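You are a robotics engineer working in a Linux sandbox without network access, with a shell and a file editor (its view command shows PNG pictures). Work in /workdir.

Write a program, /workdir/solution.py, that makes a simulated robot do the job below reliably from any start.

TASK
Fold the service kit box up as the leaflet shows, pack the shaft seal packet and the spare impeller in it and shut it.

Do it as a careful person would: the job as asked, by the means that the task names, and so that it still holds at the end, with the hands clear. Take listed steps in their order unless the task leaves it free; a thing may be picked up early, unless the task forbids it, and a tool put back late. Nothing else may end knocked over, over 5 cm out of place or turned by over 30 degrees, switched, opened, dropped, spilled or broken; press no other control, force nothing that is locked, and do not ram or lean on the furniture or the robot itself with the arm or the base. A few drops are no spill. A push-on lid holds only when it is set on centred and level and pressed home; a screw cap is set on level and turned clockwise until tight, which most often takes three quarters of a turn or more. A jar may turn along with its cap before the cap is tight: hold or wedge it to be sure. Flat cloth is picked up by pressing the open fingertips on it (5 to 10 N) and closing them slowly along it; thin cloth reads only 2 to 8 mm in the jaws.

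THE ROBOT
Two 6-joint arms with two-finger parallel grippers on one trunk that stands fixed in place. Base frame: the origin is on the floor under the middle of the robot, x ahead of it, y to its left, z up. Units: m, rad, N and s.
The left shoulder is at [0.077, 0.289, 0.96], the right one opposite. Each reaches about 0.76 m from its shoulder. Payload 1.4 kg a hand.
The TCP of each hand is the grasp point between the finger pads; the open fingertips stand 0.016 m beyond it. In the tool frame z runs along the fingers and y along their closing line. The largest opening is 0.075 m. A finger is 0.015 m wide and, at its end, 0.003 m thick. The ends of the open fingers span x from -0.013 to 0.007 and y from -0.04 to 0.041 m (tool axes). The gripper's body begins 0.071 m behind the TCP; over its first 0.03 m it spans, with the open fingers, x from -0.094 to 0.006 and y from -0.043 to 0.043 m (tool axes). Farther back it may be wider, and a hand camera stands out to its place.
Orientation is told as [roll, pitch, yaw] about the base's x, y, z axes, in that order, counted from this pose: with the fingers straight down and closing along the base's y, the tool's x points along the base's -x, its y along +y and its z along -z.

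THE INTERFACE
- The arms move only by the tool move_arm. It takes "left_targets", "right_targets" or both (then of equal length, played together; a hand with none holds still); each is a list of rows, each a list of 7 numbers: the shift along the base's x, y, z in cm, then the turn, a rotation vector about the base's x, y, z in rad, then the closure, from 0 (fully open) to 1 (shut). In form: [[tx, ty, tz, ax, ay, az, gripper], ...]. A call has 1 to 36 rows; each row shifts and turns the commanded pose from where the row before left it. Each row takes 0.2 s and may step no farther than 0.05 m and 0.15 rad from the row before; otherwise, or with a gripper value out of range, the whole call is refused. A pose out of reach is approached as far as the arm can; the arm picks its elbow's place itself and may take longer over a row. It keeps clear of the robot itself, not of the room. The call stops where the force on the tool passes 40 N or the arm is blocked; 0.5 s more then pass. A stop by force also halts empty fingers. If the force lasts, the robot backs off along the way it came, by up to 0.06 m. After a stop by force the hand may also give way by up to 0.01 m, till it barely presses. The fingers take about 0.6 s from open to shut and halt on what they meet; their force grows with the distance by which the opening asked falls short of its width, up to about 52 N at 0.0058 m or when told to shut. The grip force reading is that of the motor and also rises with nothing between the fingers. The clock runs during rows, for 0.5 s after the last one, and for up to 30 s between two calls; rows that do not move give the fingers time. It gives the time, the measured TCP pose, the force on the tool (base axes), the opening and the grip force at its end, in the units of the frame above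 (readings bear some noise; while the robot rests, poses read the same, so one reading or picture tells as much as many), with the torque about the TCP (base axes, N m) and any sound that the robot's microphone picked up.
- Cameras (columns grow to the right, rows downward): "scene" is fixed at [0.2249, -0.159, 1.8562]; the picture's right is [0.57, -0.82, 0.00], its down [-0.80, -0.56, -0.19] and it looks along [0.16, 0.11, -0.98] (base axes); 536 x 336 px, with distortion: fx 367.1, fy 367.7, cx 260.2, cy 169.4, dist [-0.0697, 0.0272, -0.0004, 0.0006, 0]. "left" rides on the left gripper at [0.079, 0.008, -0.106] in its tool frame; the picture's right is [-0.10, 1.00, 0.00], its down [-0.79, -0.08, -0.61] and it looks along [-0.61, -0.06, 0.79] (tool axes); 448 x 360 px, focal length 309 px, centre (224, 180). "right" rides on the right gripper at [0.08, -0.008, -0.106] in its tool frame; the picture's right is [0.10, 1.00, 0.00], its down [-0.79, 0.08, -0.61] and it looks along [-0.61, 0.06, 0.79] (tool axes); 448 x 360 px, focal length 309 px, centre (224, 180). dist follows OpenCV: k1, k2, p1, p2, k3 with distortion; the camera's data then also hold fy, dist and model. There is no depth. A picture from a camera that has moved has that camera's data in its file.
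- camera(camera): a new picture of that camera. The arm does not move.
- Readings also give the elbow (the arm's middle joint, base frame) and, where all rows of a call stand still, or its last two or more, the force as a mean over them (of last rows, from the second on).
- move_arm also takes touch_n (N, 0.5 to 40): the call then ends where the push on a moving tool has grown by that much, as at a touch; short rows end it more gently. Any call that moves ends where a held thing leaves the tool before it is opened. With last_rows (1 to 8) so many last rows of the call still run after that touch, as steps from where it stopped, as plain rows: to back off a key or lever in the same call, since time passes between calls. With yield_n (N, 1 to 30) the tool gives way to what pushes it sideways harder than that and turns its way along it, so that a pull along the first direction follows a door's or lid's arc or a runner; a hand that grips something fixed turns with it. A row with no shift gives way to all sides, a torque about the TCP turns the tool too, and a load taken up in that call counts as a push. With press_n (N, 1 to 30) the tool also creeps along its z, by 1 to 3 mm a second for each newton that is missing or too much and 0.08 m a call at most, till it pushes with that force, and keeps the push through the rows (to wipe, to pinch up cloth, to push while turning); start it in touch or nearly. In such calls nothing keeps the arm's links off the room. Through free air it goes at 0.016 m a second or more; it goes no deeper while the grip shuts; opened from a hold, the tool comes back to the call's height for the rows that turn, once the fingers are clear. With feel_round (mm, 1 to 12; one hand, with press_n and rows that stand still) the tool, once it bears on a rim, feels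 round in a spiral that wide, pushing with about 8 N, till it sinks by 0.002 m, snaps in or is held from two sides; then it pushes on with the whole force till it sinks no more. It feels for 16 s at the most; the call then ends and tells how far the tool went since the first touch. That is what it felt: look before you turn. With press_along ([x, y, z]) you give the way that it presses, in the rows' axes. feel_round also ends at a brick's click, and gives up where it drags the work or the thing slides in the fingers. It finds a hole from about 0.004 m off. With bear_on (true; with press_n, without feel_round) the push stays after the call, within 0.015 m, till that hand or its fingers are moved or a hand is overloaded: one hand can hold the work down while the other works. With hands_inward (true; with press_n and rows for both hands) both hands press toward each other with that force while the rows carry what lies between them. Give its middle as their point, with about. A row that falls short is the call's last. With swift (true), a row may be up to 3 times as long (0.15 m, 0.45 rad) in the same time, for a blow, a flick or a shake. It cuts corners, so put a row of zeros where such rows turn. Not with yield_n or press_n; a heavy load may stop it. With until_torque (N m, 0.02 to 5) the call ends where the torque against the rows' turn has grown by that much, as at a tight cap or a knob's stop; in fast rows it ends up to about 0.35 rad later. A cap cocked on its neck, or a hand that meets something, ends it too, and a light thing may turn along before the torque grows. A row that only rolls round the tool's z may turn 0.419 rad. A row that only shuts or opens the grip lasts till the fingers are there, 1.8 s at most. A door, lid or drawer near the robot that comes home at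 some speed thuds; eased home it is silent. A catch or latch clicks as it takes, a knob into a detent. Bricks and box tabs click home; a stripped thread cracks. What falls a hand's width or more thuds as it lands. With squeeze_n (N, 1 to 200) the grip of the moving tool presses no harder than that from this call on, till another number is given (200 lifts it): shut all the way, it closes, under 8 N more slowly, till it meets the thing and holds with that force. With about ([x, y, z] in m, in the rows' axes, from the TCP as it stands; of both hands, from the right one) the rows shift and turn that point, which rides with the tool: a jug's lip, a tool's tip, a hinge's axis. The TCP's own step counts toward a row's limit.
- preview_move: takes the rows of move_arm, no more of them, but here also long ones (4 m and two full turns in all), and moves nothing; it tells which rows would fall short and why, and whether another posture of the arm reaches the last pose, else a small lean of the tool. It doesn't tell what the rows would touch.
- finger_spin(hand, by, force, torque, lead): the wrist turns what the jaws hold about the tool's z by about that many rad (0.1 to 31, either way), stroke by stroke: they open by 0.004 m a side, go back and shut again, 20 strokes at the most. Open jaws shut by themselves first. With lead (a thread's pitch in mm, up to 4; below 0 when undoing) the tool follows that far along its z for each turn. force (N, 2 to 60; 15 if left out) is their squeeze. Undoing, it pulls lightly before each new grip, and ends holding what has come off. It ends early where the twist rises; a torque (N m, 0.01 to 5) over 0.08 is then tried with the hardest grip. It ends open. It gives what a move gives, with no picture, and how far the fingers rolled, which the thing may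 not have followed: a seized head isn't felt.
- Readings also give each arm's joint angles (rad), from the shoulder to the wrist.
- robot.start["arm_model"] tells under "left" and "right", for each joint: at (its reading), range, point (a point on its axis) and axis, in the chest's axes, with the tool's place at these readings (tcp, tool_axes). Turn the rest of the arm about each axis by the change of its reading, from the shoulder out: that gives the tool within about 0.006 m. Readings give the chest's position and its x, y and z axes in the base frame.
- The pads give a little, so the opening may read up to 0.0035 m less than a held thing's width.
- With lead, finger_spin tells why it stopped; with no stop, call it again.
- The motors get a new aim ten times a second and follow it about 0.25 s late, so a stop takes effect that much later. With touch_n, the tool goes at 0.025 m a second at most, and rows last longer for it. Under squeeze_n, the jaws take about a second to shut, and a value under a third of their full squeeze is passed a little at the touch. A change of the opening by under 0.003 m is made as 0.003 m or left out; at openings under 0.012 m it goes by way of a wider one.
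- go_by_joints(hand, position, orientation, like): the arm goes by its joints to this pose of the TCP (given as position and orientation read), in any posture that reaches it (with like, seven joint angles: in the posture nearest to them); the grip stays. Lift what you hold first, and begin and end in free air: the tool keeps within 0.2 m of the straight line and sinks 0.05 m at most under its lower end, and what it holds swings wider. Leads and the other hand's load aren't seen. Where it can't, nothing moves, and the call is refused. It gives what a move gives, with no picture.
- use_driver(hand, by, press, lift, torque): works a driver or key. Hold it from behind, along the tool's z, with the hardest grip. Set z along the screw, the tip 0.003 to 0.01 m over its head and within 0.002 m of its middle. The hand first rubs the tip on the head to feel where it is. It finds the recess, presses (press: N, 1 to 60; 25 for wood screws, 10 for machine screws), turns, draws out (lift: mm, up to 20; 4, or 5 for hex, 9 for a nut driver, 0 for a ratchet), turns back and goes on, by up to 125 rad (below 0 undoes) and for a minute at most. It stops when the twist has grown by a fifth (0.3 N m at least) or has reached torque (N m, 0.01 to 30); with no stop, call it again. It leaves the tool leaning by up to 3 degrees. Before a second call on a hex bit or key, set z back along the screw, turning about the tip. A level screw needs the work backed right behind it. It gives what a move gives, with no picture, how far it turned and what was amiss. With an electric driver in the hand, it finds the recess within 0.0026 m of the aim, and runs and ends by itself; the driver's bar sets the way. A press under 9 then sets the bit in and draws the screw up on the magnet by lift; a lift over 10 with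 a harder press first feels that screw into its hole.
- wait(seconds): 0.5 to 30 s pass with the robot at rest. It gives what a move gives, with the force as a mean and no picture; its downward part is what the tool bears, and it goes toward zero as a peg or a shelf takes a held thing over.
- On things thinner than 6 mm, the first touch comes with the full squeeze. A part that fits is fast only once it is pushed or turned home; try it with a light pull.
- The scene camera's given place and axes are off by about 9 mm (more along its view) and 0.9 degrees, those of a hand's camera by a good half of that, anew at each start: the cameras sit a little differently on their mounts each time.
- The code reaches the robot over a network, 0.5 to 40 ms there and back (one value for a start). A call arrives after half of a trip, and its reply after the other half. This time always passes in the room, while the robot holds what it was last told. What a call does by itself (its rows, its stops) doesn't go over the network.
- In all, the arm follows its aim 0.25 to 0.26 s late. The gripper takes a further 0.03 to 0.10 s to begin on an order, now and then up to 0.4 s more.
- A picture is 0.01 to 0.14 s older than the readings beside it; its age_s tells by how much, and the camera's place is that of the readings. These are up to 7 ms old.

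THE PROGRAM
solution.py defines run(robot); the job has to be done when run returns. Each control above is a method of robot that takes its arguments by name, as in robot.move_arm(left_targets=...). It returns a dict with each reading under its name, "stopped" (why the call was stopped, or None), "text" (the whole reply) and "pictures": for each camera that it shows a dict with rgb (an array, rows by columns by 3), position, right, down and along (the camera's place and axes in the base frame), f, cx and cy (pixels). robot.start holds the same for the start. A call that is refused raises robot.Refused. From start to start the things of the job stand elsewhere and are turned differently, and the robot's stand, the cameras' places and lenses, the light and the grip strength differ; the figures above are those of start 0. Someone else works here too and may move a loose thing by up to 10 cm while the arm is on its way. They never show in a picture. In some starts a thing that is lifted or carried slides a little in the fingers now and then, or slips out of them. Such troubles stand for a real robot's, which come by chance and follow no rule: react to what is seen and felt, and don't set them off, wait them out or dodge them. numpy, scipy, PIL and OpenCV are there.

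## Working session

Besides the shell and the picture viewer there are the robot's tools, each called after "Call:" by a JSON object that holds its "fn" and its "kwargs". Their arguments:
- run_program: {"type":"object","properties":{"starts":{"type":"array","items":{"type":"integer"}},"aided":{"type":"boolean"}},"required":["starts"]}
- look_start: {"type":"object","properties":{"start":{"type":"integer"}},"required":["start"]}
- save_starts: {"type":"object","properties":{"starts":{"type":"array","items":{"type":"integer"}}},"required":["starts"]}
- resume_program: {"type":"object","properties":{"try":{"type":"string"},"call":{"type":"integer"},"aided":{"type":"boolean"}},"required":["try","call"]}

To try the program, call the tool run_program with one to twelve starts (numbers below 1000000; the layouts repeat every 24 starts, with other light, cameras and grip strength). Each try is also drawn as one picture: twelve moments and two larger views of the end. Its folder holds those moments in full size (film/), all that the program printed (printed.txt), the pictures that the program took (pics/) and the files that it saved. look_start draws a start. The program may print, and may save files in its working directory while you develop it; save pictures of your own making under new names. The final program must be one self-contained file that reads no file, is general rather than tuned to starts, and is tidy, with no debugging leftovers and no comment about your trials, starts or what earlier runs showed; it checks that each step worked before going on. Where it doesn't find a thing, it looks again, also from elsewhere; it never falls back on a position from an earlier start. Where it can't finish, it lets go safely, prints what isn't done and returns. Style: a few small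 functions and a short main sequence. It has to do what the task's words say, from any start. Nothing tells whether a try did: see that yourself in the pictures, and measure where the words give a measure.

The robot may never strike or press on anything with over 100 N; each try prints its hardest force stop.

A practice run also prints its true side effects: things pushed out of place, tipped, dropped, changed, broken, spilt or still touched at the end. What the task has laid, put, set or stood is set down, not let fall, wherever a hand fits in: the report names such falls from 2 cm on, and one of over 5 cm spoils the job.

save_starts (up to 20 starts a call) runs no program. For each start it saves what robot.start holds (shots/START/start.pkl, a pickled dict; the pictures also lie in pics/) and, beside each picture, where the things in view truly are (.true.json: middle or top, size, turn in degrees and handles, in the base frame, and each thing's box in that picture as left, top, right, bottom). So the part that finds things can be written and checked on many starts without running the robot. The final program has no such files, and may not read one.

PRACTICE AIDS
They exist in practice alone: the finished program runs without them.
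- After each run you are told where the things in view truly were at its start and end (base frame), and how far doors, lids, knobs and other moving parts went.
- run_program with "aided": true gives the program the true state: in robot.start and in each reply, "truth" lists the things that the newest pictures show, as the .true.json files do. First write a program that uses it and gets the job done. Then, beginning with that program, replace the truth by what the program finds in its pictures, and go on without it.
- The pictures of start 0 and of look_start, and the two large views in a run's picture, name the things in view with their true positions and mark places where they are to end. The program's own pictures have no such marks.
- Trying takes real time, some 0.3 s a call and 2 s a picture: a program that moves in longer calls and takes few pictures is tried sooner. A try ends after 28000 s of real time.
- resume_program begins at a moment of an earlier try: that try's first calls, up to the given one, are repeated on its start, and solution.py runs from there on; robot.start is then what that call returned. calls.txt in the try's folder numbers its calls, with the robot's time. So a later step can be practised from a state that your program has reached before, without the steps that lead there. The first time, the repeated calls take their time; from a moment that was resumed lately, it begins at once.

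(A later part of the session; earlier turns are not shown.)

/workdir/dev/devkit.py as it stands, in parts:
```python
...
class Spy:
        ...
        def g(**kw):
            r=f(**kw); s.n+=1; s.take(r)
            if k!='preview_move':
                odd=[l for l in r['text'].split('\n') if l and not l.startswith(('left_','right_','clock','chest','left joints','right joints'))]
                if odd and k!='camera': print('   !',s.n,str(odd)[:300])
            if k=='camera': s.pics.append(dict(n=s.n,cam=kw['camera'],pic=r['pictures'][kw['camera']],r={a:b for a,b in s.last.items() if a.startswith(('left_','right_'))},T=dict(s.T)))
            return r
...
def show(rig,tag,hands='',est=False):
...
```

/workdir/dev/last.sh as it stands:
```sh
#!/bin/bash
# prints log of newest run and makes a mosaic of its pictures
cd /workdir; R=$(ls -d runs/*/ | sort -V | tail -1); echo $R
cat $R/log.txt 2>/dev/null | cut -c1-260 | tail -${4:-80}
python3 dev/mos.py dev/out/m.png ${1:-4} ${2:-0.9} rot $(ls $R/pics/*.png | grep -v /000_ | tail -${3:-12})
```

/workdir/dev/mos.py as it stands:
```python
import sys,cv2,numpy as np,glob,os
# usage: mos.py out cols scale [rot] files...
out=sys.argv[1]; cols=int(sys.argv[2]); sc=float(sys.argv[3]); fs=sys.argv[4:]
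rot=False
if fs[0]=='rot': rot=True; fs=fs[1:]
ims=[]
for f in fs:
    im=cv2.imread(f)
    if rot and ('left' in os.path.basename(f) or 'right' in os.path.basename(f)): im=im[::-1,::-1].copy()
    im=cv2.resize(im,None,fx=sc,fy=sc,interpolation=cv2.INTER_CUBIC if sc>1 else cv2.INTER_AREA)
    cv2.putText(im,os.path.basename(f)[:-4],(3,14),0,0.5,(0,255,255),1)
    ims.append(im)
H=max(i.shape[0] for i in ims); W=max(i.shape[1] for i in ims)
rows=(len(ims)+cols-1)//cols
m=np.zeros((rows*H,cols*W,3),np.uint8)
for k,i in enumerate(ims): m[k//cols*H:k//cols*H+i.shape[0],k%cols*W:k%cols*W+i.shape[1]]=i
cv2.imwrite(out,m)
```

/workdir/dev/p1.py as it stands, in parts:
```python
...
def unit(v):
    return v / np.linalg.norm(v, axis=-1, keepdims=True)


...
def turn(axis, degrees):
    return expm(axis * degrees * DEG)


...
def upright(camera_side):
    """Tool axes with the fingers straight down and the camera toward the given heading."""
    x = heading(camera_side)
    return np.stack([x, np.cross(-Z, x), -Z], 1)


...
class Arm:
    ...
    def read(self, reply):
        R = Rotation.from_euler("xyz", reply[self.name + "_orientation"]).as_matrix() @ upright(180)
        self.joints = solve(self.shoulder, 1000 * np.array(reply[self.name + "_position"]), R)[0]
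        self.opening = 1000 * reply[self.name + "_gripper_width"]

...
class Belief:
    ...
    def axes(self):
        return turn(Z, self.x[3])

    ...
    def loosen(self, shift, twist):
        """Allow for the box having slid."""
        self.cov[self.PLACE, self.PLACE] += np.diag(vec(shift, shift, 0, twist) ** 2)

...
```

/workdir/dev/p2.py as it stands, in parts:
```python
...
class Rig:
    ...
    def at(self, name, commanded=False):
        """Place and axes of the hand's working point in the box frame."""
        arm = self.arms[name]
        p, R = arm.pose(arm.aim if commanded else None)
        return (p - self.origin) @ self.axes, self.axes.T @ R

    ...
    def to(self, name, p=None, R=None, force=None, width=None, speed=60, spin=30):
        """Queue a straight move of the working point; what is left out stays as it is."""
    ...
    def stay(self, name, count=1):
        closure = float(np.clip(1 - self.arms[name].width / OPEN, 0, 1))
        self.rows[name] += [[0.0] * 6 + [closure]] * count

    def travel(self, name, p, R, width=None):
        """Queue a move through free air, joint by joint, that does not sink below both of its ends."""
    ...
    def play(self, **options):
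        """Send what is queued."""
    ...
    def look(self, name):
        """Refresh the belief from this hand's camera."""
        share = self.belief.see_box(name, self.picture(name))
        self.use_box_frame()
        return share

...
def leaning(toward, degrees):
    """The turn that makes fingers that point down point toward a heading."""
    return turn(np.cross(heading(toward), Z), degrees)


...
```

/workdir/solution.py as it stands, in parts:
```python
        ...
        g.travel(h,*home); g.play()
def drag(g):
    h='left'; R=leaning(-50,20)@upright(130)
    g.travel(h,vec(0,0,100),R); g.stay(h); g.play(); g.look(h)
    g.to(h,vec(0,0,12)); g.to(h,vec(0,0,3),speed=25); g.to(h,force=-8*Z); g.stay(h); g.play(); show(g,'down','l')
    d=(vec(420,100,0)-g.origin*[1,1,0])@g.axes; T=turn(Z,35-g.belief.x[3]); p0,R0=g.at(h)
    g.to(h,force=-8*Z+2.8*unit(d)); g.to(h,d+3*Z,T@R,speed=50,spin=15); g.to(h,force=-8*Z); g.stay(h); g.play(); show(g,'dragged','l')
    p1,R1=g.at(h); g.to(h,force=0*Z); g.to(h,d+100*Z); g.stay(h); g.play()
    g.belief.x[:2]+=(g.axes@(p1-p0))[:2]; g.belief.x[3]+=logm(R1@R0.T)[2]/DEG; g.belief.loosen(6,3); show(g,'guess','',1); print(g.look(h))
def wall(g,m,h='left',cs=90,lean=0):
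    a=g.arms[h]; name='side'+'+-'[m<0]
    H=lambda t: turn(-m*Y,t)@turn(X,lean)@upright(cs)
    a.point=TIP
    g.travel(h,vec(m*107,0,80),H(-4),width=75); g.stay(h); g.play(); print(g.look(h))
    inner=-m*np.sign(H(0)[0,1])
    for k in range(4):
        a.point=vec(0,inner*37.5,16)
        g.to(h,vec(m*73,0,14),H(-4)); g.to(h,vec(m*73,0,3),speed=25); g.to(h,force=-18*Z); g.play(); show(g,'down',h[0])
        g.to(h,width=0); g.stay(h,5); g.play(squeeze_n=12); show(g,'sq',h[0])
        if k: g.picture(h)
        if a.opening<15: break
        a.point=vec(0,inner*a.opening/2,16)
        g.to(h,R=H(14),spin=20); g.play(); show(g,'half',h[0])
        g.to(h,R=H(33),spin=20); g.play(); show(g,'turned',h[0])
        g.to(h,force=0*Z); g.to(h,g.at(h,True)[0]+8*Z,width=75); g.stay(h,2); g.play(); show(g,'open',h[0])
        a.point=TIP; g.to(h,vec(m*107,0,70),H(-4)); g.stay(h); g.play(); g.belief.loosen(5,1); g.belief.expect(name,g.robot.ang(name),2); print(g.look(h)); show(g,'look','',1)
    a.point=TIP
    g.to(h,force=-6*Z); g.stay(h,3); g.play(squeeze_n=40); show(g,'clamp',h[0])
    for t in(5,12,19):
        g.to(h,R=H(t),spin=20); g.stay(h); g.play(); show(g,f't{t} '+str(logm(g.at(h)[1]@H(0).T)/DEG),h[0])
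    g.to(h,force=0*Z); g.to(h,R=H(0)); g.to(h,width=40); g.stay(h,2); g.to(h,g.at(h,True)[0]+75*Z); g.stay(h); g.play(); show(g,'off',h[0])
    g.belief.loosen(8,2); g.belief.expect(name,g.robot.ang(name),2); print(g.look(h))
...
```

Call:
{"fn": "resume_program", "kwargs": {"try": "019_start21", "call": 23, "aided": true}}

```text
start 21: the program ran to its end; ended at 76 s after 18 calls; force stops 0; side effects: none; picture: runs/020_start21/film.png
truly, at the start (base frame, m): service kit box middle [0.501, 0.055, 0.741], turned 19.0 degrees; shaft seal packet middle [0.767, -0.179, 0.749], turned -83.0 degrees; service kit box inside top [0.5, 0.056, 0.743], turned 19.0 degrees; spare impeller middle [0.632, -0.221, 0.748], turned -42.0 degrees; service kit box lid flap middle [0.407, 0.334, 0.741], turned to 0.0 degrees (shut 90.0, open 0.0); service kit box left front ear middle [0.426, -0.079, 0.741], turned to -0.0 degrees (shut 90.0, open 0.0); service kit box lid middle [0.436, 0.245, 0.741], turned to 0.0 degrees (shut 90.0, open 0.0); service kit box left side middle [0.393, 0.018, 0.741], turned to -0.0 degrees (shut 90.0, open 0.0); service kit box left lid wing middle [0.339, 0.216, 0.741], turned to 0.0 degrees (shut 90.0, open 0.0); service kit box right lid wing middle [0.532, 0.281, 0.741], turned to 0.0 degrees (shut 90.0, open 0.0); service kit box inner wall middle [0.552, -0.1, 0.741], turned to -0.0 degrees (shut 90.0, open 0.0); service kit box wall top middle [0.543, -0.072, 0.741], turned to -0.0 degrees (shut 90.0, open 0.0); service kit box front wall middle [0.534, -0.043, 0.741], turned to -0.0 degrees (shut 90.0, open 0.0); service kit box left back ear middle [0.361, 0.116, 0.741], turned to 0.0 degrees (shut 90.0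, open 0.0); service kit box back wall middle [0.468, 0.152, 0.741], turned to -0.0 degrees (shut 90.0, open 0.0); service kit box right back ear middle [0.575, 0.188, 0.741], turned to 0.0 degrees (shut 90.0, open 0.0)
truly, at the end (base frame, m): service kit box middle [0.436, 0.093, 0.741], turned 22.0 degrees; shaft seal packet middle [0.767, -0.179, 0.749], turned -83.0 degrees; service kit box inside top [0.435, 0.094, 0.743], turned 22.0 degrees; spare impeller middle [0.632, -0.221, 0.748], turned -42.0 degrees; service kit box right side middle [0.541, 0.135, 0.742], turned to 0.1 degrees (shut 90.0, open 0.0); service kit box right back ear middle [0.503, 0.23, 0.742], turned to 0.7 degrees (shut 90.0, open 0.0); service kit box back wall middle [0.397, 0.189, 0.742], turned to 0.0 degrees (shut 90.0, open 0.0); service kit box right front ear middle [0.579, 0.04, 0.742], turned to 0.2 degrees (shut 90.0, open 0.0); service kit box front wall middle [0.474, -0.003, 0.742], turned to 0.1 degrees (shut 90.0, open 0.0); service kit box lid middle [0.361, 0.28, 0.742], turned to -0.0 degrees (shut 90.0, open 0.0); service kit box wall top middle [0.486, -0.031, 0.742], turned to 0.0 degrees (shut 90.0, open 0.0); service kit box left side middle [0.331, 0.051, 0.742], turned to 0.2 degrees (shut 90.0, open 0.0); service kit box left back ear middle [0.293, 0.146, 0.742], turned to 0.2 degrees (shut 90.0, open 0.0); service kit box inner wall middle [0.497, -0.058, 0.742], turned to 0.0 degrees (shut 90.0, open 0.0); service kit box left front ear middle [0.369, -0.044, 0.742], turned to -0.0 degrees (shut 90.0, open 0.0); service kit box left lid wing middle [0.265, 0.245, 0.742], turned to 0.1 degrees (shut 90.0, open 0.0)
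truly, parts that move: service kit box lid flap turns from 90 (shut) to 0 (open) degrees: 0 at the start, 0 to 0 on the way, 0 at the end; service kit box left front ear turns from 90 (shut) to 0 (open) degrees: -0 at the start, -0 to -0 on the way, -0 at the end; service kit box lid turns from 90 (shut) to 0 (open) degrees: 0 at the start, -0.1 to 0 on the way, -0 at the end; service kit box left side turns from 90 (shut) to 0 (open) degrees: -0 at the start, -0 to 0.2 on the way, 0.2 at the end; service kit box left lid wing turns from 90 (shut) to 0 (open) degrees: 0 at the start, 0 to 0.1 on the way, 0.1 at the end; service kit box right lid wing turns from 90 (shut) to 0 (open) degrees: 0 at the start, 0 to 0 on the way, 0 at the end; service kit box inner wall turns from 90 (shut) to 0 (open) degrees: -0 at the start, -0 to -0 on the way, 0 at the end; service kit box wall top turns from 90 (shut) to 0 (open) degrees: -0 at the start, -0 to -0 on the way, 0 at the end
```

```bash
cd /workdir; dev/last.sh 4 0.9 8
```

```text
runs/020_start21/
resume (np.float64(0.0007000000000000339), '/workdir/dev/ck/019_start21_calib.key')
[26 46s] down l:[-2.1 -1.7  4.7] P[ 0.6 -0.  -9.8] w75.0 g0.1 box[501  55 741] 19 t0 
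[27 49s] dragged l:[-58.   72.4   5.5] P[-0.9  1.2 -7.2] w74.9 g0.1 box[440  96 741] 22 t0 
[28 52s] guess box[440  96 741] 22 t0  | est[431.   96.1 741.5  34.5] 
0.0
[30 53s] == drag box[440  96 741] 22 t0  | est[431.   96.1 741.5  34.5] 
0.0
[33 59s] down l:[70.8  1.9  4. ] P[  0.4   0.9 -18.8] w74.5 g0.1 box[440  96 742] 22 t0 
[34 66s] sq l:[84.9 -1.1  0.6] P[ -1.    0.7 -20.5] w0.0 g45.5 box[440  95 741] 22 t0 
[35 68s] clamp l:[121.8  -2.3   1.7] P[-1.4  0.4 -7.5] w0.0 g45.2 box[440  95 741] 22 t0 
[36 69s] t5 [-0.9 -6.9  0.1] l:[119.7  -3.1   2.4] P[-1.4  0.3 -4.7] w0.0 g45.8 box[440  95 741] 22 t0 
[37 70s] t12 [ -0.6 -13.8   0.2] l:[119.6  -3.    3. ] P[-1.2  0.1 -5.6] w0.0 g45.3 box[440  95 741] 22 t0 
[38 71s] t19 [ -0.5 -20.5   0.4] l:[119.3  -3.    2.8] P[-1.4 -0.  -5.1] w0.0 g45.1 box[440  95 741] 22 t0 
[39 75s] off l:[108.4   2.1  63. ] P[ 0.1 -0.4  2. ] w40.0 g0.1 box[436  93 741] 22 t0 
0.0
[41 76s] == wall1 box[436  93 741] 22 t0  | est[431.   96.1 741.5  34.5] 
```

```bash
cd /workdir; python3 - <<'EOF'
s=open('/workdir/solution.py').read()
a=s.index("def drag"); b=s.index("def wall(")
s=s[:a]+'''def pusher(g,h,p,lean):
    d=(g.origin+g.axes@p-g.arms[h].shoulder)@g.axes; az=np.arctan2(d[1],d[0])/DEG
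    return leaning(az,lean)@upright(az+180)
def drag(g):
    P={'left':vec(0,150,3),'right':vec(-40,-120,3)}
    d=(vec(420,100,0)-g.origin*[1,1,0])@g.axes; dy=35-g.belief.x[3]; T=turn(Z,dy)
    for h,p in P.items(): g.travel(h,p+60*Z,pusher(g,h,p,25),width=0)
    g.play()
    for h,p in P.items(): g.to(h,p+10*Z); g.to(h,p,speed=25); g.to(h,force=-7*Z); g.stay(h)
    g.play(); show(g,'down','lr'); p0={h:g.at(h)[0] for h in P}
    n=12
    for k in range(1,n+1):
        for h,p in P.items():
            q=turn(Z,dy*k/n)@p+d*k/n
            g.to(h,q,force=-7*Z+2.5*unit(q-g.at(h,True)[0])*(k<n),speed=200)
    g.play(); show(g,'dragged','lr'); p1={h:g.at(h)[0] for h in P}
    for h in P: g.to(h,force=0*Z); g.to(h,g.at(h,True)[0]+90*Z,speed=100,width=75); g.stay(h)
    g.play()
    u,v=p0['left']-p0['right'],p1['left']-p1['right']; an=(np.arctan2(v[1],v[0])-np.arctan2(u[1],u[0]))/DEG
    g.belief.x[:2]+=(g.axes@(p1['left']-turn(Z,an)@p0['left']))[:2]; g.belief.x[3]+=an; g.belief.loosen(6,3); show(g,'guess','',1); print(g.look('right'),g.look('left'))
    g.travel('right',vec(-250,-200,200),pusher(g,'right',vec(-250,-200,200),10)); g.play()
'''+s[b:]
open('/workdir/solution.py','w').write(s)
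EOF
```

```text
(no output)
```

Call:
{"fn": "resume_program", "kwargs": {"try": "019_start21", "call": 23, "aided": true}}

```text
start 21: the program ran to its end; ended at 56 s after 10 calls; force stops 0; side effects: none; picture: runs/021_start21/film.png
truly, at the start (base frame, m): service kit box middle [0.501, 0.055, 0.741], turned 19.0 degrees; shaft seal packet middle [0.767, -0.179, 0.749], turned -83.0 degrees; service kit box inside top [0.5, 0.056, 0.743], turned 19.0 degrees; spare impeller middle [0.632, -0.221, 0.748], turned -42.0 degrees; service kit box lid flap middle [0.407, 0.334, 0.741], turned to 0.0 degrees (shut 90.0, open 0.0); service kit box left front ear middle [0.426, -0.079, 0.741], turned to -0.0 degrees (shut 90.0, open 0.0); service kit box lid middle [0.436, 0.245, 0.741], turned to 0.0 degrees (shut 90.0, open 0.0); service kit box left side middle [0.393, 0.018, 0.741], turned to -0.0 degrees (shut 90.0, open 0.0); service kit box left lid wing middle [0.339, 0.216, 0.741], turned to 0.0 degrees (shut 90.0, open 0.0); service kit box right lid wing middle [0.532, 0.281, 0.741], turned to 0.0 degrees (shut 90.0, open 0.0); service kit box inner wall middle [0.552, -0.1, 0.741], turned to -0.0 degrees (shut 90.0, open 0.0); service kit box wall top middle [0.543, -0.072, 0.741], turned to -0.0 degrees (shut 90.0, open 0.0); service kit box front wall middle [0.534, -0.043, 0.741], turned to -0.0 degrees (shut 90.0, open 0.0); service kit box left back ear middle [0.361, 0.116, 0.741], turned to 0.0 degrees (shut 90.0, open 0.0); service kit box back wall middle [0.468, 0.152, 0.741], turned to -0.0 degrees (shut 90.0, open 0.0); service kit box right back ear middle [0.575, 0.188, 0.741], turned to 0.0 degrees (shut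 90.0, open 0.0)
truly, at the end (base frame, m): service kit box middle [0.437, 0.101, 0.742], turned 31.0 degrees; shaft seal packet middle [0.767, -0.179, 0.749], turned -83.0 degrees; service kit box inside top [0.436, 0.102, 0.743], turned 31.0 degrees; spare impeller middle [0.632, -0.221, 0.748], turned -42.0 degrees; service kit box right side middle [0.534, 0.158, 0.742], turned to 0.1 degrees (shut 90.0, open 0.0); service kit box right front ear middle [0.586, 0.07, 0.742], turned to 0.1 degrees (shut 90.0, open 0.0); service kit box right back ear middle [0.482, 0.246, 0.742], turned to 0.0 degrees (shut 90.0, open 0.0); service kit box front wall middle [0.489, 0.012, 0.742], turned to -0.0 degrees (shut 90.0, open 0.0); service kit box back wall middle [0.385, 0.19, 0.742], turned to -0.0 degrees (shut 90.0, open 0.0); service kit box wall top middle [0.505, -0.014, 0.742], turned to 0.4 degrees (shut 90.0, open 0.0); service kit box inner wall middle [0.52, -0.039, 0.742], turned to -0.0 degrees (shut 90.0, open 0.0); service kit box right lid wing middle [0.421, 0.329, 0.742], turned to 0.3 degrees (shut 90.0, open 0.0); service kit box left side middle [0.34, 0.043, 0.742], turned to 0.1 degrees (shut 90.0, open 0.0); service kit box lid middle [0.335, 0.274, 0.741], turned to 0.0 degrees (shut 90.0, open 0.0); leaflet middle [0.771, 0.264, 0.873], turned -49.0 degrees; service kit box left front ear middle [0.392, -0.045, 0.742], turned to 0.1 degrees (shut 90.0, open 0.0)
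truly, parts that move: service kit box lid flap turns from 90 (shut) to 0 (open) degrees: 0 at the start, 0 to 0.6 on the way, 0.6 at the end; service kit box left front ear turns from 90 (shut) to 0 (open) degrees: -0 at the start, -0 to 0.1 on the way, 0.1 at the end; service kit box lid turns from 90 (shut) to 0 (open) degrees: 0 at the start, 0 to 0 on the way, 0 at the end; service kit box left side turns from 90 (shut) to 0 (open) degrees: -0 at the start, -0 to 0.1 on the way, 0.1 at the end; service kit box left lid wing turns from 90 (shut) to 0 (open) degrees: 0 at the start, 0 to 0.4 on the way, 0.4 at the end; service kit box right lid wing turns from 90 (shut) to 0 (open) degrees: 0 at the start, 0 to 0.3 on the way, 0.3 at the end; service kit box inner wall turns from 90 (shut) to 0 (open) degrees: -0 at the start, -0 to -0 on the way, -0 at the end; service kit box wall top turns from 90 (shut) to 0 (open) degrees: -0 at the start, -0 to 0.4 on the way, 0.4 at the end
```

```bash
cd /workdir; dev/last.sh 4 0.9 8
```

```text
runs/021_start21/
resume (np.float64(0.0007000000000000339), '/workdir/dev/ck/019_start21_calib.key')
[25 44s] down l:[ -1.6 148.8   4.5] P[  1.1  -0.3 -10. ] w0.0 g40.8 r:[ -40.2 -120.6    4. ] P[ 1.   0.3 -8.9] w0.0 g45.1 box[501  55 742] 19 t0 
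[26 47s] dragged l:[-101.1  216.7    5.7] P[-2.1  1.4 -2.8] w0.0 g40.8 r:[-61.2 -57.4   5.5] P[-0.3  1.9 -7.5] w0.0 g45.7 box[438  99 742] 31 t0 
[27 49s] guess box[437 101 742] 31 t0  | est[429.3  96.2 741.4  33.6] 
1.0 0.9724770642201835
[31 53s] == drag box[437 101 742] 31 t0  | est[440.6  88.4 742.2  29.4] 
0.0
Traceback (most recent call last):
  File "/workdir/dev/devkit.py", line 52, in staged
    f(rig); spy.take(spy.wait(seconds=0.5)); show(rig,'== '+f.__name__,est=True)
    ~^^^^^
  File "solution.py", line 55, in wall1
    def wall1(g): wall(g,1)
                  ~~~~^^^^^
  File "solution.py", line 40, in wall
    g.to(h,vec(m*73,0,14),H(-4)); g.to(h,vec(m*73,0,3),speed=25); g.to(h,force=-18*Z); g.play(); show(g,'down',h[0])
    ~~~~^^^^^^^^^^^^^^^^^^^^^^^^
  File "/workdir/dev/p2.py", line 39, in to
    self.rows[name].append(arm.row(
                           ~~~~~~~^
  File "/workdir/dev/p1.py", line 289, in row
    raise Stuck(f"a pose is out of the {self.name} arm's reach")
p1.Stuck: a pose is out of the left arm's reach

[33 56s] failed l:[57.5 15.9 44.9] P[ 0.  -0.3  2.4] w75.0 g0.1 r:[-250.1 -200.1  200.1] P[-0.2  0.1  0.1] w75.0 g0.1 box[437 101 742] 31 t0  | est[440.6  88.4 742.2  29.4] 
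```

```bash
cd /workdir; ls; ls dev; cat dev/p1.py
```

```text
dev
pics
runs
shots
solution.py
start0
__pycache__
ba21.pkl
cal21.pkl
ck
ctl.py
dbg.py
devkit.py
fit21.pkl
last.sh
lib.py
mos.py
mosaic.py
out
p1.py
p2.py
press21.pkl
rect.py
t1.py
t2.py
t3.py
t4.py
t5.py
t6.py
t7.py
t8.py
tab.py
vis0.py
"""Fold the service kit box, pack the seal packet and the impeller in it, and shut it.

Lengths are in mm, angles in degrees (joint angles in rad), forces in N. The box frame has its origin on the
table under the middle of the base, X toward a side wall, Y toward the lid and Z up.
"""
import cv2
import numpy as np
from scipy.ndimage import gaussian_filter, map_coordinates
from scipy.spatial.transform import Rotation

DEG = np.pi / 180
X, Y, Z = np.eye(3)
HANDS = ("left", "right")
TABLE = 740.0


class Stuck(Exception):
    """A step cannot be completed."""


# ---------------------------------------------------------------- geometry

def vec(*v):
    return np.array(v, float)


def unit(v):
    return v / np.linalg.norm(v, axis=-1, keepdims=True)


def expm(v):
    return Rotation.from_rotvec(v).as_matrix()


def logm(R):
    return Rotation.from_matrix(R).as_rotvec()


def turn(axis, degrees):
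    return expm(axis * degrees * DEG)


def heading(degrees):
    return vec(np.cos(degrees * DEG), np.sin(degrees * DEG), 0)


def upright(camera_side):
    """Tool axes with the fingers straight down and the camera toward the given heading."""
    x = heading(camera_side)
    return np.stack([x, np.cross(-Z, x), -Z], 1)


class View:
    """A pinhole camera with its picture."""

    def __init__(self, picture, position=None, axes=None):
        self.rgb = picture["rgb"].astype(np.float32)
        self.position = 1000 * np.array(picture["position"]) if position is None else position
        self.axes = np.stack([picture[k] for k in ("right", "down", "along")], 1) if axes is None else axes
        self.focal = vec(picture["f"], picture.get("fy", picture["f"]))
        self.centre = vec(picture["cx"], picture["cy"])
        self.dist = picture.get("dist")

    def project(self, points):
        local = (points - self.position) @ self.axes
        xy = local[..., :2] / np.maximum(local[..., 2:], 1)
        if self.dist is not None:
            k1, k2, p1, p2, k3 = self.dist[:5]
            x, y = xy[..., 0], xy[..., 1]
            r2 = np.minimum(x * x + y * y, 2)
            radial = 1 + r2 * (k1 + r2 * (k2 + r2 * k3))
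            xy = np.stack([x * radial + 2 * p1 * x * y + p2 * (r2 + 2 * x * x),
                           y * radial + 2 * p2 * x * y + p1 * (r2 + 2 * y * y)], -1)
        return xy * self.focal + self.centre


def sample(image, uv, outside=0.0):
    return map_coordinates(image, [uv[..., 1], uv[..., 0]], order=1, cval=outside)


# ---------------------------------------------------------------- the blank

CARD = 3.0
SIDE, EAR, END, LID, FLAP, WING = 86.5, 73.2, 76.6, 129.7, 272.0, 82.0


def blank_panels():
    """name: (parent, point on the crease, folding axis, outline), all as the blank lies flat."""
    def both(half):
        return half + [(-x, y) for x, y in half[::-1]]

    panels = {
        "base": (None, (0, 0), X, both([(SIDE, -END), (SIDE, END)])),
        "front": ("base", (0, -END), -X, both([(88, -129.6), (88, -END)])),
        "top": ("front", (0, -129.6), -X, both([(86, -136.5), (86, -129.6)])),
        "inner": ("top", (0, -136.5), -X, both([(81.2, -185.8), (84.4, -136.5)])),
        "back": ("base", (0, END), X, both([(88, END), (88, LID)])),
        "lid": ("back", (0, LID), X, both([(WING, LID), (WING, FLAP)])),
        "flap": ("lid", (0, FLAP), X, both([(74, FLAP), (62, 316.7)])),
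    }
    for m, tag in ((1, "+"), (-1, "-")):
        panels["side" + tag] = ("base", (m * SIDE, 0), -m * Y,
                                [(m * x, y) for x, y in ((SIDE, -EAR), (140, -EAR), (140, EAR), (SIDE, EAR))])
        for n, end in ((-1, "front"), (1, "back")):
            outline = ((90, EAR), (138, EAR), (138, 112), (128, 132), (90, 132))
            panels[f"{end} ear{tag}"] = ("side" + tag, (0, n * EAR), n * X, [(m * x, n * y) for x, y in outline])
        outline = ((WING, 135.5), (92, 137.5), (103, 146), (116, 163.5), (127.5, 184), (127.5, 247), (WING, 265.5))
        panels["wing" + tag] = ("lid", (m * WING, 0), -m * Y, [(m * x, y) for x, y in outline])
    return panels


PANELS = blank_panels()
NAMES = list(PANELS)


def outline_sides(outline):
    """Start, end and outward normal of each side of a convex outline."""
    a = np.array(outline, float)
    b = np.roll(a, -1, 0)
    normal = unit((b - a)[:, ::-1] * [1, -1])
    return a, b, normal * np.sign(np.sum(normal * (a - a.mean(0)), 1))[:, None]


def blank_edges(spacing=4.0):
    """Points along the outlines: place, outward normal, panel, and the crease they lie on (0 for a cut edge)."""
    rows = []
    for i, (name, (_, _, _, outline)) in enumerate(PANELS.items()):
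        for a, b, normal in zip(*outline_sides(outline)):
            crease = 0
            for j, (parent, point, axis, _) in enumerate(PANELS.values()):
                on_line = abs(normal @ axis[:2]) < 0.01 and abs(normal @ (a - point)) < 0.5
                if j and on_line and (j == i or parent == name):
                    crease = j
            length = np.linalg.norm(b - a)
            for u in np.arange(3, length - 2, spacing):
                p = a + (b - a) * u / length
                tab = name == "inner" and normal[1] < -0.99 and 27 < abs(p[0]) < 68
                if not tab:
                    rows.append([*p, CARD / 2, *normal, 0, i, crease])
    rows = np.array(rows)
    return rows[:, :3], rows[:, 3:6], rows[:, 6].astype(int), rows[:, 7].astype(int)


EDGE_POINT, EDGE_NORMAL, EDGE_PANEL, EDGE_CREASE = blank_edges()
OUTLINES = [outline_sides(p[3]) for p in PANELS.values()]
MOVES = np.eye(len(NAMES), dtype=bool)
for _i, (_parent, *_) in enumerate(PANELS.values()):
    if _parent:
        MOVES[_i] |= MOVES[NAMES.index(_parent)]


def fold_up(origin, yaw, angles):
    """Rotation and shift of every panel, and point and axis of its crease, for the given crease angles."""
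    rotations, shifts, points, axes = [], [], [], []
    for (parent, point, axis, _), angle in zip(PANELS.values(), angles):
        i = NAMES.index(parent) if parent else None
        R, t = (rotations[i], shifts[i]) if parent else (turn(Z, yaw), origin)
        point = vec(*point, CARD / 2)
        points.append(R @ point + t)
        axes.append(R @ axis)
        rotations.append(R @ turn(axis, angle if parent else 0))
        shifts.append(points[-1] - rotations[-1] @ point)
    return tuple(map(np.array, (rotations, shifts, points, axes)))


def first_hit(eye, targets, rotations, shifts, skip):
    """How far along each ray (1 at its target) the nearest panel other than `skip` is met."""
    nearest = np.full(len(targets), np.inf)
    for i, (R, t, (corners, _, normals)) in enumerate(zip(rotations, shifts, OUTLINES)):
        start, ray = (eye - t) @ R, (targets - eye) @ R
        reach = (CARD / 2 - start[2]) / np.where(np.abs(ray[:, 2]) < 1e-6, 1e-6, ray[:, 2])
        at = start[:2] + reach[:, None] * ray[:, :2]
        inside = (at @ normals.T - np.sum(corners * normals, 1) < 1).all(1)
        nearest = np.where(inside & (reach > 0) & (skip != i), np.minimum(nearest, reach), nearest)
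    return nearest


# ---------------------------------------------------------------- the arms

LINKS = np.array([[0, 0, 0], [20, 0, 0], [0, 0, 264], [-60, 0, 245], [0, 0, 74], [0, 0, 0]], float)
JOINT_AXES = np.array([Z, Y, Y, Y, X, Z])
WRIST_TO_TCP = vec(44, 0, 166.3)
JOINT_LOW = vec(-2.58, -1.53, 0.3, -1.536, -1.53, -2.059)
JOINT_HIGH = vec(2.58, 2.05, 3.05, 1.536, 1.53, 2.059)
STIFFNESS = 1000 * vec(80, 80, 80, 10, 10, 10)
FRICTION = vec(0.003, 0.013, 0.009, 0.007, 0.0085, 0.007)
DROOP = vec(0, 0.003, -0.007, 0.003, 0, 0)
TIP = vec(0, 0, 16)
OPEN = 75.0


def chain(shoulder, joints):
    """TCP, tool axes, and the axis and a point of every joint."""
    R, p, axes, points = np.eye(3), shoulder, [], []
    for link, axis, Q in zip(LINKS, JOINT_AXES, expm(JOINT_AXES * joints[:, None])):
        p = p + R @ link
        axes.append(R @ axis)
        points.append(p)
        R = R @ Q
    return p + R @ WRIST_TO_TCP, R, np.array(axes), np.array(points)


def solve(shoulder, tcp, R):
    """Joint angles for any number of poses, and the margin (rad) that each keeps to the arm's limits."""
    wrist = tcp - R @ WRIST_TO_TCP - shoulder
    swing = np.arctan2(wrist[..., 1], wrist[..., 0])
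    c, s = np.cos(swing)[..., None], np.sin(swing)[..., None]
    ahead, aside = c * R[..., 0, :] + s * R[..., 1, :], c * R[..., 1, :] - s * R[..., 0, :]
    pitch = np.arctan2(ahead[..., 2], R[..., 2, 2]) % (2 * np.pi)
    out = np.hypot(wrist[..., 0], wrist[..., 1]) - LINKS[1, 0] - LINKS[4, 2] * np.sin(pitch)
    up = wrist[..., 2] - LINKS[4, 2] * np.cos(pitch)
    upper, fore = LINKS[2, 2], np.linalg.norm(LINKS[3])
    stretch = (out ** 2 + up ** 2 - upper ** 2 - fore ** 2) / (2 * upper * fore)
    bend = np.arccos(np.clip(stretch, -1, 1))
    lift = np.arctan2(out, up) - np.arctan2(fore * np.sin(bend), upper + fore * np.cos(bend))
    elbow = bend - np.arctan2(LINKS[3, 0], LINKS[3, 2])
    joints = np.stack([swing, lift, elbow, pitch - lift - elbow, -np.arcsin(np.clip(aside[..., 2], -1, 1)),
                       np.arctan2(aside[..., 0], aside[..., 1])], -1)
    margin = np.minimum(joints - JOINT_LOW, JOINT_HIGH - joints).min(-1)
    return joints, np.minimum(margin, 2 * (0.98 - stretch))


def gravity_load(shoulder, joints):
    """The weight's torque on each joint, scaled to about one."""
    tcp, R, axes, points = chain(shoulder, joints)
    masses = ((1.0, points[1:3].mean(0), 2), (1.0, points[2:4].mean(0), 3), (0.85, points[4], 4),
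              (0.7, tcp + R @ vec(-40, 0, -110), 6))
    torque = sum((np.arange(6) < n) * np.sum(np.cross(at - points, -9.81 * kg * Z) * axes, 1) for kg, at, n in masses)
    return torque / vec(1000, 6000, 3000, 1000, 1000, 1000)


class Arm:
    """One arm: its readings, its calibration, and the rows that bring a point of the hand to a goal."""

    # joint offsets, sag of four joints, camera shift and camera turn
    SPREAD = np.r_[[1.3 * DEG] * 3, [2 * DEG] * 3, [0.5 * DEG] * 4, [5.0] * 3, [0.5 * DEG] * 3]
    USUAL = np.r_[[0] * 6, vec(0.5, 0.2, 1.0, 1.0) * DEG, [0] * 6]

    def __init__(self, name, start, calibration):
        self.name, self.cal = name, calibration
        self.shoulder = 1000 * np.array(start["chest position"]) + vec(60, 300 if name == "left" else -300, 0)
        self.read(start)
        tcp, R = chain(self.shoulder, self.joints)[:2]
        view = View(start["pictures"][name])
        self.mount = (view.position - tcp) @ R, R.T @ view.axes
        self.point, self.width = TIP, self.opening
        self.fingers = None
        self.rest()

    def read(self, reply):
        R = Rotation.from_euler("xyz", reply[self.name + "_orientation"]).as_matrix() @ upright(180)
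        self.joints = solve(self.shoulder, 1000 * np.array(reply[self.name + "_position"]), R)[0]
        self.opening = 1000 * reply[self.name + "_gripper_width"]

    def rest(self):
        """Take the measured posture as the commanded one."""
        self.aim, self.sent = self.joints, self.joints
        self.sliding, self.force = np.zeros(6), np.zeros(3)

    def slack(self, joints):
        return self.cal[:6] + np.r_[0, self.cal[6:10], 0] * gravity_load(self.shoulder, joints)

    def pose(self, joints=None):
        """Where the chosen point of the hand truly is, and the tool axes."""
        joints = self.joints if joints is None else joints
        tcp, R = chain(self.shoulder, joints + self.slack(joints))[:2]
        return tcp + R @ self.point, R

    def camera(self):
        """Place and axes of the hand camera, and how both change with the calibration."""
        tcp, R, axes, points = chain(self.shoulder, self.joints + self.slack(self.joints))
        position = tcp + R @ (self.mount[0] + self.cal[10:13])
        twists = np.c_[np.cross(axes, position - points), axes]
        sag = (twists * gravity_load(self.shoulder, self.joints)[:, None])[1:5]
        change = np.r_[twists, sag, np.kron(np.eye(2), R.T)]
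        return position, R @ expm(self.cal[13:16]) @ self.mount[1], change.T

    def push(self):
        """The force that the hand exerts, from how far the joints are held back."""
        tcp, R, axes, points = chain(self.shoulder, self.joints)
        lever = np.cross(axes, tcp + R @ self.point - points) / (STIFFNESS * FRICTION)[:, None]
        lag = (self.sent - self.joints - DROOP) / FRICTION - 0.7 * self.sliding
        return np.linalg.lstsq(lever, lag, rcond=None)[0]

    def row(self, p, R, force, width):
        """One row toward a true pose, led by what friction and the wanted force will hold the joints back."""
        joints, margin = solve(self.shoulder, p - R @ self.point, R)
        if margin < -0.08:
            raise Stuck(f"a pose is out of the {self.name} arm's reach")
        _, _, axes, points = chain(self.shoulder, joints)
        aim = joints - self.slack(joints)
        self.sliding = np.clip(self.sliding + (aim - self.aim) / 0.004, -1, 1)
        lead = np.cross(axes, p - points) @ force / STIFFNESS + FRICTION * self.sliding + DROOP
        sent = np.clip(aim + lead, JOINT_LOW + 0.01, JOINT_HIGH - 0.01)
        (p0, R0), (p1, R1) = chain(self.shoulder, self.sent)[:2], chain(self.shoulder, sent)[:2]
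        self.aim, self.sent, self.force, self.width = aim, sent, force, width
        return [*map(float, (p1 - p0) / 10), *map(float, logm(R1 @ R0.T)), float(np.clip(1 - width / OPEN, 0, 1))]


def finger_hull(side, opening):
    """Corners of one finger in the tool frame."""
    corners = [(6, 0, 16), (-6, 0, 16), (6, 3, 16), (-6, 3, 16), (7, 0, -65), (7, 32, -42), (7, 32, -65),
               (-70, 0, -42), (-70, 32, -42)]
    return np.array(corners, float) * [1, side, 1] + side * opening / 2 * Y


def hand_hulls(arm):
    """Convex pieces that cover the hand and the forearm, in the base frame."""
    tcp, R, _, points = chain(arm.shoulder, arm.joints + arm.slack(arm.joints))
    cube = np.array([[x, y, z] for x in (-1, 1) for y in (-1, 1) for z in (-1, 1)], float)
    hulls = [tcp + finger_hull(side, arm.opening) @ R.T for side in (1, -1)]
    hulls.append(tcp + (vec(-44, 0, -115) + cube * [52, 58, 55]) @ R.T)
    hulls.append(tcp + (vec(50, 0, -125) + cube * [60, 25, 25]) @ R.T)
    return hulls + [np.r_[a + 40 * cube, b + 40 * cube] for a, b in zip(points[1:4], points[2:5])]


def covered(view, hulls, margin):
    """The pixels that convex pieces hide, widened by a margin."""
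    mask = np.zeros(view.rgb.shape[:2], np.uint8)
    for hull in hulls:
        hull = np.concatenate([hull, (hull[:, None] + hull[None]).reshape(-1, 3) / 2])
        hull = hull[(hull - view.position) @ view.axes[:, 2] > 15]
        if len(hull):
            cv2.fillConvexPoly(mask, cv2.convexHull(view.project(hull).astype(np.int32)), 1)
    return cv2.dilate(mask, cv2.getStructuringElement(cv2.MORPH_ELLIPSE, (2 * margin + 1,) * 2)) > 0


# ---------------------------------------------------------------- what is known of the box and the arms

class Belief:
    """A Kalman estimate of the box's place, its crease angles and both arms' calibration, fed by pictures."""

    PLACE, ANGLES = slice(0, 4), slice(4, 4 + len(NAMES))
    CAL = {"left": slice(ANGLES.stop, ANGLES.stop + 16), "right": slice(ANGLES.stop + 16, ANGLES.stop + 32)}

    def __init__(self, start):
        self.x = np.r_[0, 0, TABLE, 0, np.zeros(len(NAMES)), Arm.USUAL, Arm.USUAL]
        self.cov = np.diag(np.r_[15, 15, 3, 3, np.full(len(NAMES), 0.05), Arm.SPREAD, Arm.SPREAD] ** 2)
        self.arms = {name: Arm(name, start, self.x[self.CAL[name]]) for name in HANDS}

    @property
    def origin(self):
        return self.x[:3].copy()

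    @property
    def axes(self):
        return turn(Z, self.x[3])

    def angle(self, name):
        return self.x[self.ANGLES][NAMES.index(name)]

    def expect(self, name, angle, spread):
        """Replace what is known of a crease."""
        i = self.ANGLES.start + NAMES.index(name)
        self.x[i], self.cov[i], self.cov[:, i] = angle, 0, 0
        self.cov[i, i] = spread ** 2

    def loosen(self, shift, twist):
        """Allow for the box having slid."""
        self.cov[self.PLACE, self.PLACE] += np.diag(vec(shift, shift, 0, twist) ** 2)

    def folded(self):
        return fold_up(self.origin, self.x[3], self.x[self.ANGLES])

    def hand_view(self, name, picture, jitter=np.zeros(6)):
        position, axes, _ = self.arms[name].camera()
        return View(picture, position + jitter[:3], expm(jitter[3:]) @ axes)

    def motion_in(self, view, name, points):
        """How the pixels of fixed points move with the state and with the camera's own jitter."""
        pixel = np.stack([view.project(points + 0.01 * e) - view.project(points) for e in np.eye(3)], -1) / 0.01
        jitter = -np.concatenate([pixel, np.cross((points - view.position)[:, None], pixel)], -1)
        state = np.zeros((len(points), 2, len(self.x)))
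        state[..., self.CAL[name]] = jitter @ self.arms[name].camera()[2]
        return pixel, np.concatenate([state, jitter], -1)

    def see_fingertips(self, name, pictures):
        """Fix the camera's mount by the tips of the open fingers, which stay dark in every picture."""
        arm = self.arms[name]
        brightest = np.max([gaussian_filter(p["rgb"].mean(2), 0.6) for p in pictures], 0)
        tips = np.array([[5.5, side * 39.5, 16] for side in (1, -1)])

        def pixels(cal):
            return View(pictures[0], arm.mount[0] + cal[10:13], expm(cal[13:16]) @ arm.mount[1]).project(tips).ravel()

        found = []
        for u, v in pixels(np.zeros(16)).reshape(2, 2).astype(int):
            patch = brightest[v - 55:v + 75, u - 55:u + 55]
            level = (np.percentile(patch, 3) + np.percentile(patch[:15], 50)) / 2
            labels = cv2.connectedComponents((patch < level).astype(np.uint8))[1]
            finger = np.isin(labels, labels[-1][labels[-1] > 0])
            top = np.flatnonzero(finger.sum(1) >= 2)
            if not len(top) or top[0] < 3:
                return False
            rows = slice(top[0] - 1, top[0] + 3)
            column = np.nonzero(finger[rows])[1].mean()
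            profile = sample(patch, np.c_[np.full(50, column), top[0] - 3 + np.arange(50) / 10])
            found += [u - 55 + column, v - 55 + top[0] - 3 + np.argmax(profile < level) / 10]
        for _ in range(1):
            H = np.zeros((4, len(self.x)))
            H[:, self.CAL[name]] = np.stack([pixels(arm.cal + 1e-4 * e) - pixels(arm.cal) for e in np.eye(16)], 1) / 1e-4
            gain = self.cov @ H.T @ np.linalg.inv(H @ self.cov @ H.T + 0.5 ** 2 * np.eye(4))
            self.x += gain @ (found - pixels(arm.cal))
            self.cov -= gain @ H @ self.cov
        return True

    def visible_edges(self, view, hidden):
        """Outline points that this camera sees, their image normals, and whether card lies behind them."""
        rotations, shifts, _, _ = self.folded()
        R = rotations[EDGE_PANEL]
        points = np.einsum("nij,nj->ni", R, EDGE_POINT) + shifts[EDGE_PANEL]
        outward, face = np.einsum("nij,nj->ni", R, EDGE_NORMAL), R[:, :, 2]
        facing = np.sum(unit(view.position - points) * face, 1)
        points += (np.sign(facing) * CARD / 2)[:, None] * face
        uv = view.project(points)
        normal = unit((view.project(points + 0.1 * np.cross(outward, face)) - uv)[:, ::-1] * [1, -1] + 1e-9)
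        normal *= np.sign(np.sum((view.project(points + 0.1 * outward) - uv) * normal, 1))[:, None]
        seen = (EDGE_CREASE == 0) & (np.abs(facing) > 0.2) & ((points - view.position) @ view.axes[:, 2] > 40)
        seen &= sample(hidden, uv, 1) < 0.5
        seen &= first_hit(view.position, points, rotations, shifts, EDGE_PANEL) > 0.99
        on_card = np.isfinite(first_hit(view.position, points + 5 * outward, rotations, shifts, EDGE_PANEL))
        return points[seen], uv[seen], normal[seen], EDGE_PANEL[seen], on_card[seen]

    def see_box(self, name, picture):
        """Fit the box's outline to a hand camera's picture. Returns the share of the outline that agrees."""
        n = len(self.x)
        drift = np.zeros(n)
        drift[self.CAL[name]][:6] = 0.04 * DEG
        prior = np.r_[self.x, np.zeros(6)]
        information = np.linalg.inv(np.pad(self.cov + np.diag(drift ** 2), (0, 6))
                                    + np.diag(np.r_[np.zeros(n), [0.6] * 3, [0.12 * DEG] * 3] ** 2))
        state, cov = prior.copy(), np.linalg.inv(information)
        view = self.hand_view(name, picture)
        own = self.arms[name]
        other = self.arms[HANDS[name == "left"]]
        hidden = covered(view, hand_hulls(own)[:3], 8) | covered(view, hand_hulls(other), 8)
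        hidden = hidden.astype(np.float32)
        brown = gaussian_filter(view.rgb[..., 0] - view.rgb[..., 2], 0.8)
        for shrink in (1, 0.8, 0.6, 0.4, 0.25, 0.15, 0.08, 0.04, 0.02):
            view = self.hand_view(name, picture, state[n:])
            points, uv, normal, panel, on_card = (a for a in self.visible_edges(view, hidden))
            points, uv, normal, panel = (a[~on_card] for a in (points, uv, normal, panel))
            if len(points) < 10:
                break
            pixel, H = self.motion_in(view, name, points)
            _, _, creases, axes = self.folded()
            H[..., :3] = pixel
            H[..., 3] = np.einsum("nij,nj->ni", pixel, np.cross(Z, points - self.origin)) * DEG
            swing = np.cross(axes, points[:, None] - creases) * MOVES[panel][..., None] * DEG
            H[..., self.ANGLES][..., 1:] = np.einsum("nij,nkj->nik", pixel, swing[:, 1:])
            H = np.einsum("ni,nik->nk", normal, H)
            reach = np.clip(3 * shrink * np.sqrt(np.sum(H @ cov * H, 1)), 3, 60)
            offset, strength = nearest_edge(brown, hidden, uv, normal, reach)
            found = strength > 0.2 * np.percentile(brown, 95)
            step = np.zeros(n + 6)
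            for k in range(10):
                scale = np.maximum(0.7, reach * (1 if k < 2 else 0.2))
                weight = found / (1 + ((offset - H @ step) / scale) ** 2) ** 2 / (reach / 2) ** 2
                total = information + (H.T * weight) @ H
                step = np.linalg.solve(total, (H.T * weight) @ offset - information @ (state - prior))
            state += step
            self.x[:] = state[:n]
        else:
            agree = found & (np.abs(offset - H @ step) < 1.5)
            self.last_fit = view, uv, agree
            if agree.mean() > 0.4:
                self.cov = np.linalg.inv(total)[:n, :n]
                return agree.mean()
        self.x[:] = prior[:n]
        return 0.0


def nearest_edge(image, hidden, uv, normal, reach):
    """Offset and size of the clearest drop in the image along each normal, near ones preferred."""
    steps = np.arange(-reach.max() - 2, reach.max() + 2.1, 0.5)
    line = uv[:, None] + normal[:, None] * steps[:, None]
    values, blocked = sample(image, line), sample(hidden, line, 1) > 0
    drop = np.where(blocked[:, :-6] | blocked[:, 6:], 0, values[:, :-6] - values[:, 6:])
    steps = steps[3:-3]
    away = np.abs(steps) / reach[:, None]
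    best = np.clip(np.where(away <= 1, drop * (1 - 0.4 * away), -1).argmax(1), 1, len(steps) - 2)
    before, peak, after = (drop[np.arange(len(uv)), best + k] for k in (-1, 0, 1))
    fine = np.clip(0.5 * (before - after) / np.minimum(before - 2 * peak + after, -1e-6), -1, 1)
    return steps[best] + 0.5 * fine, peak
```

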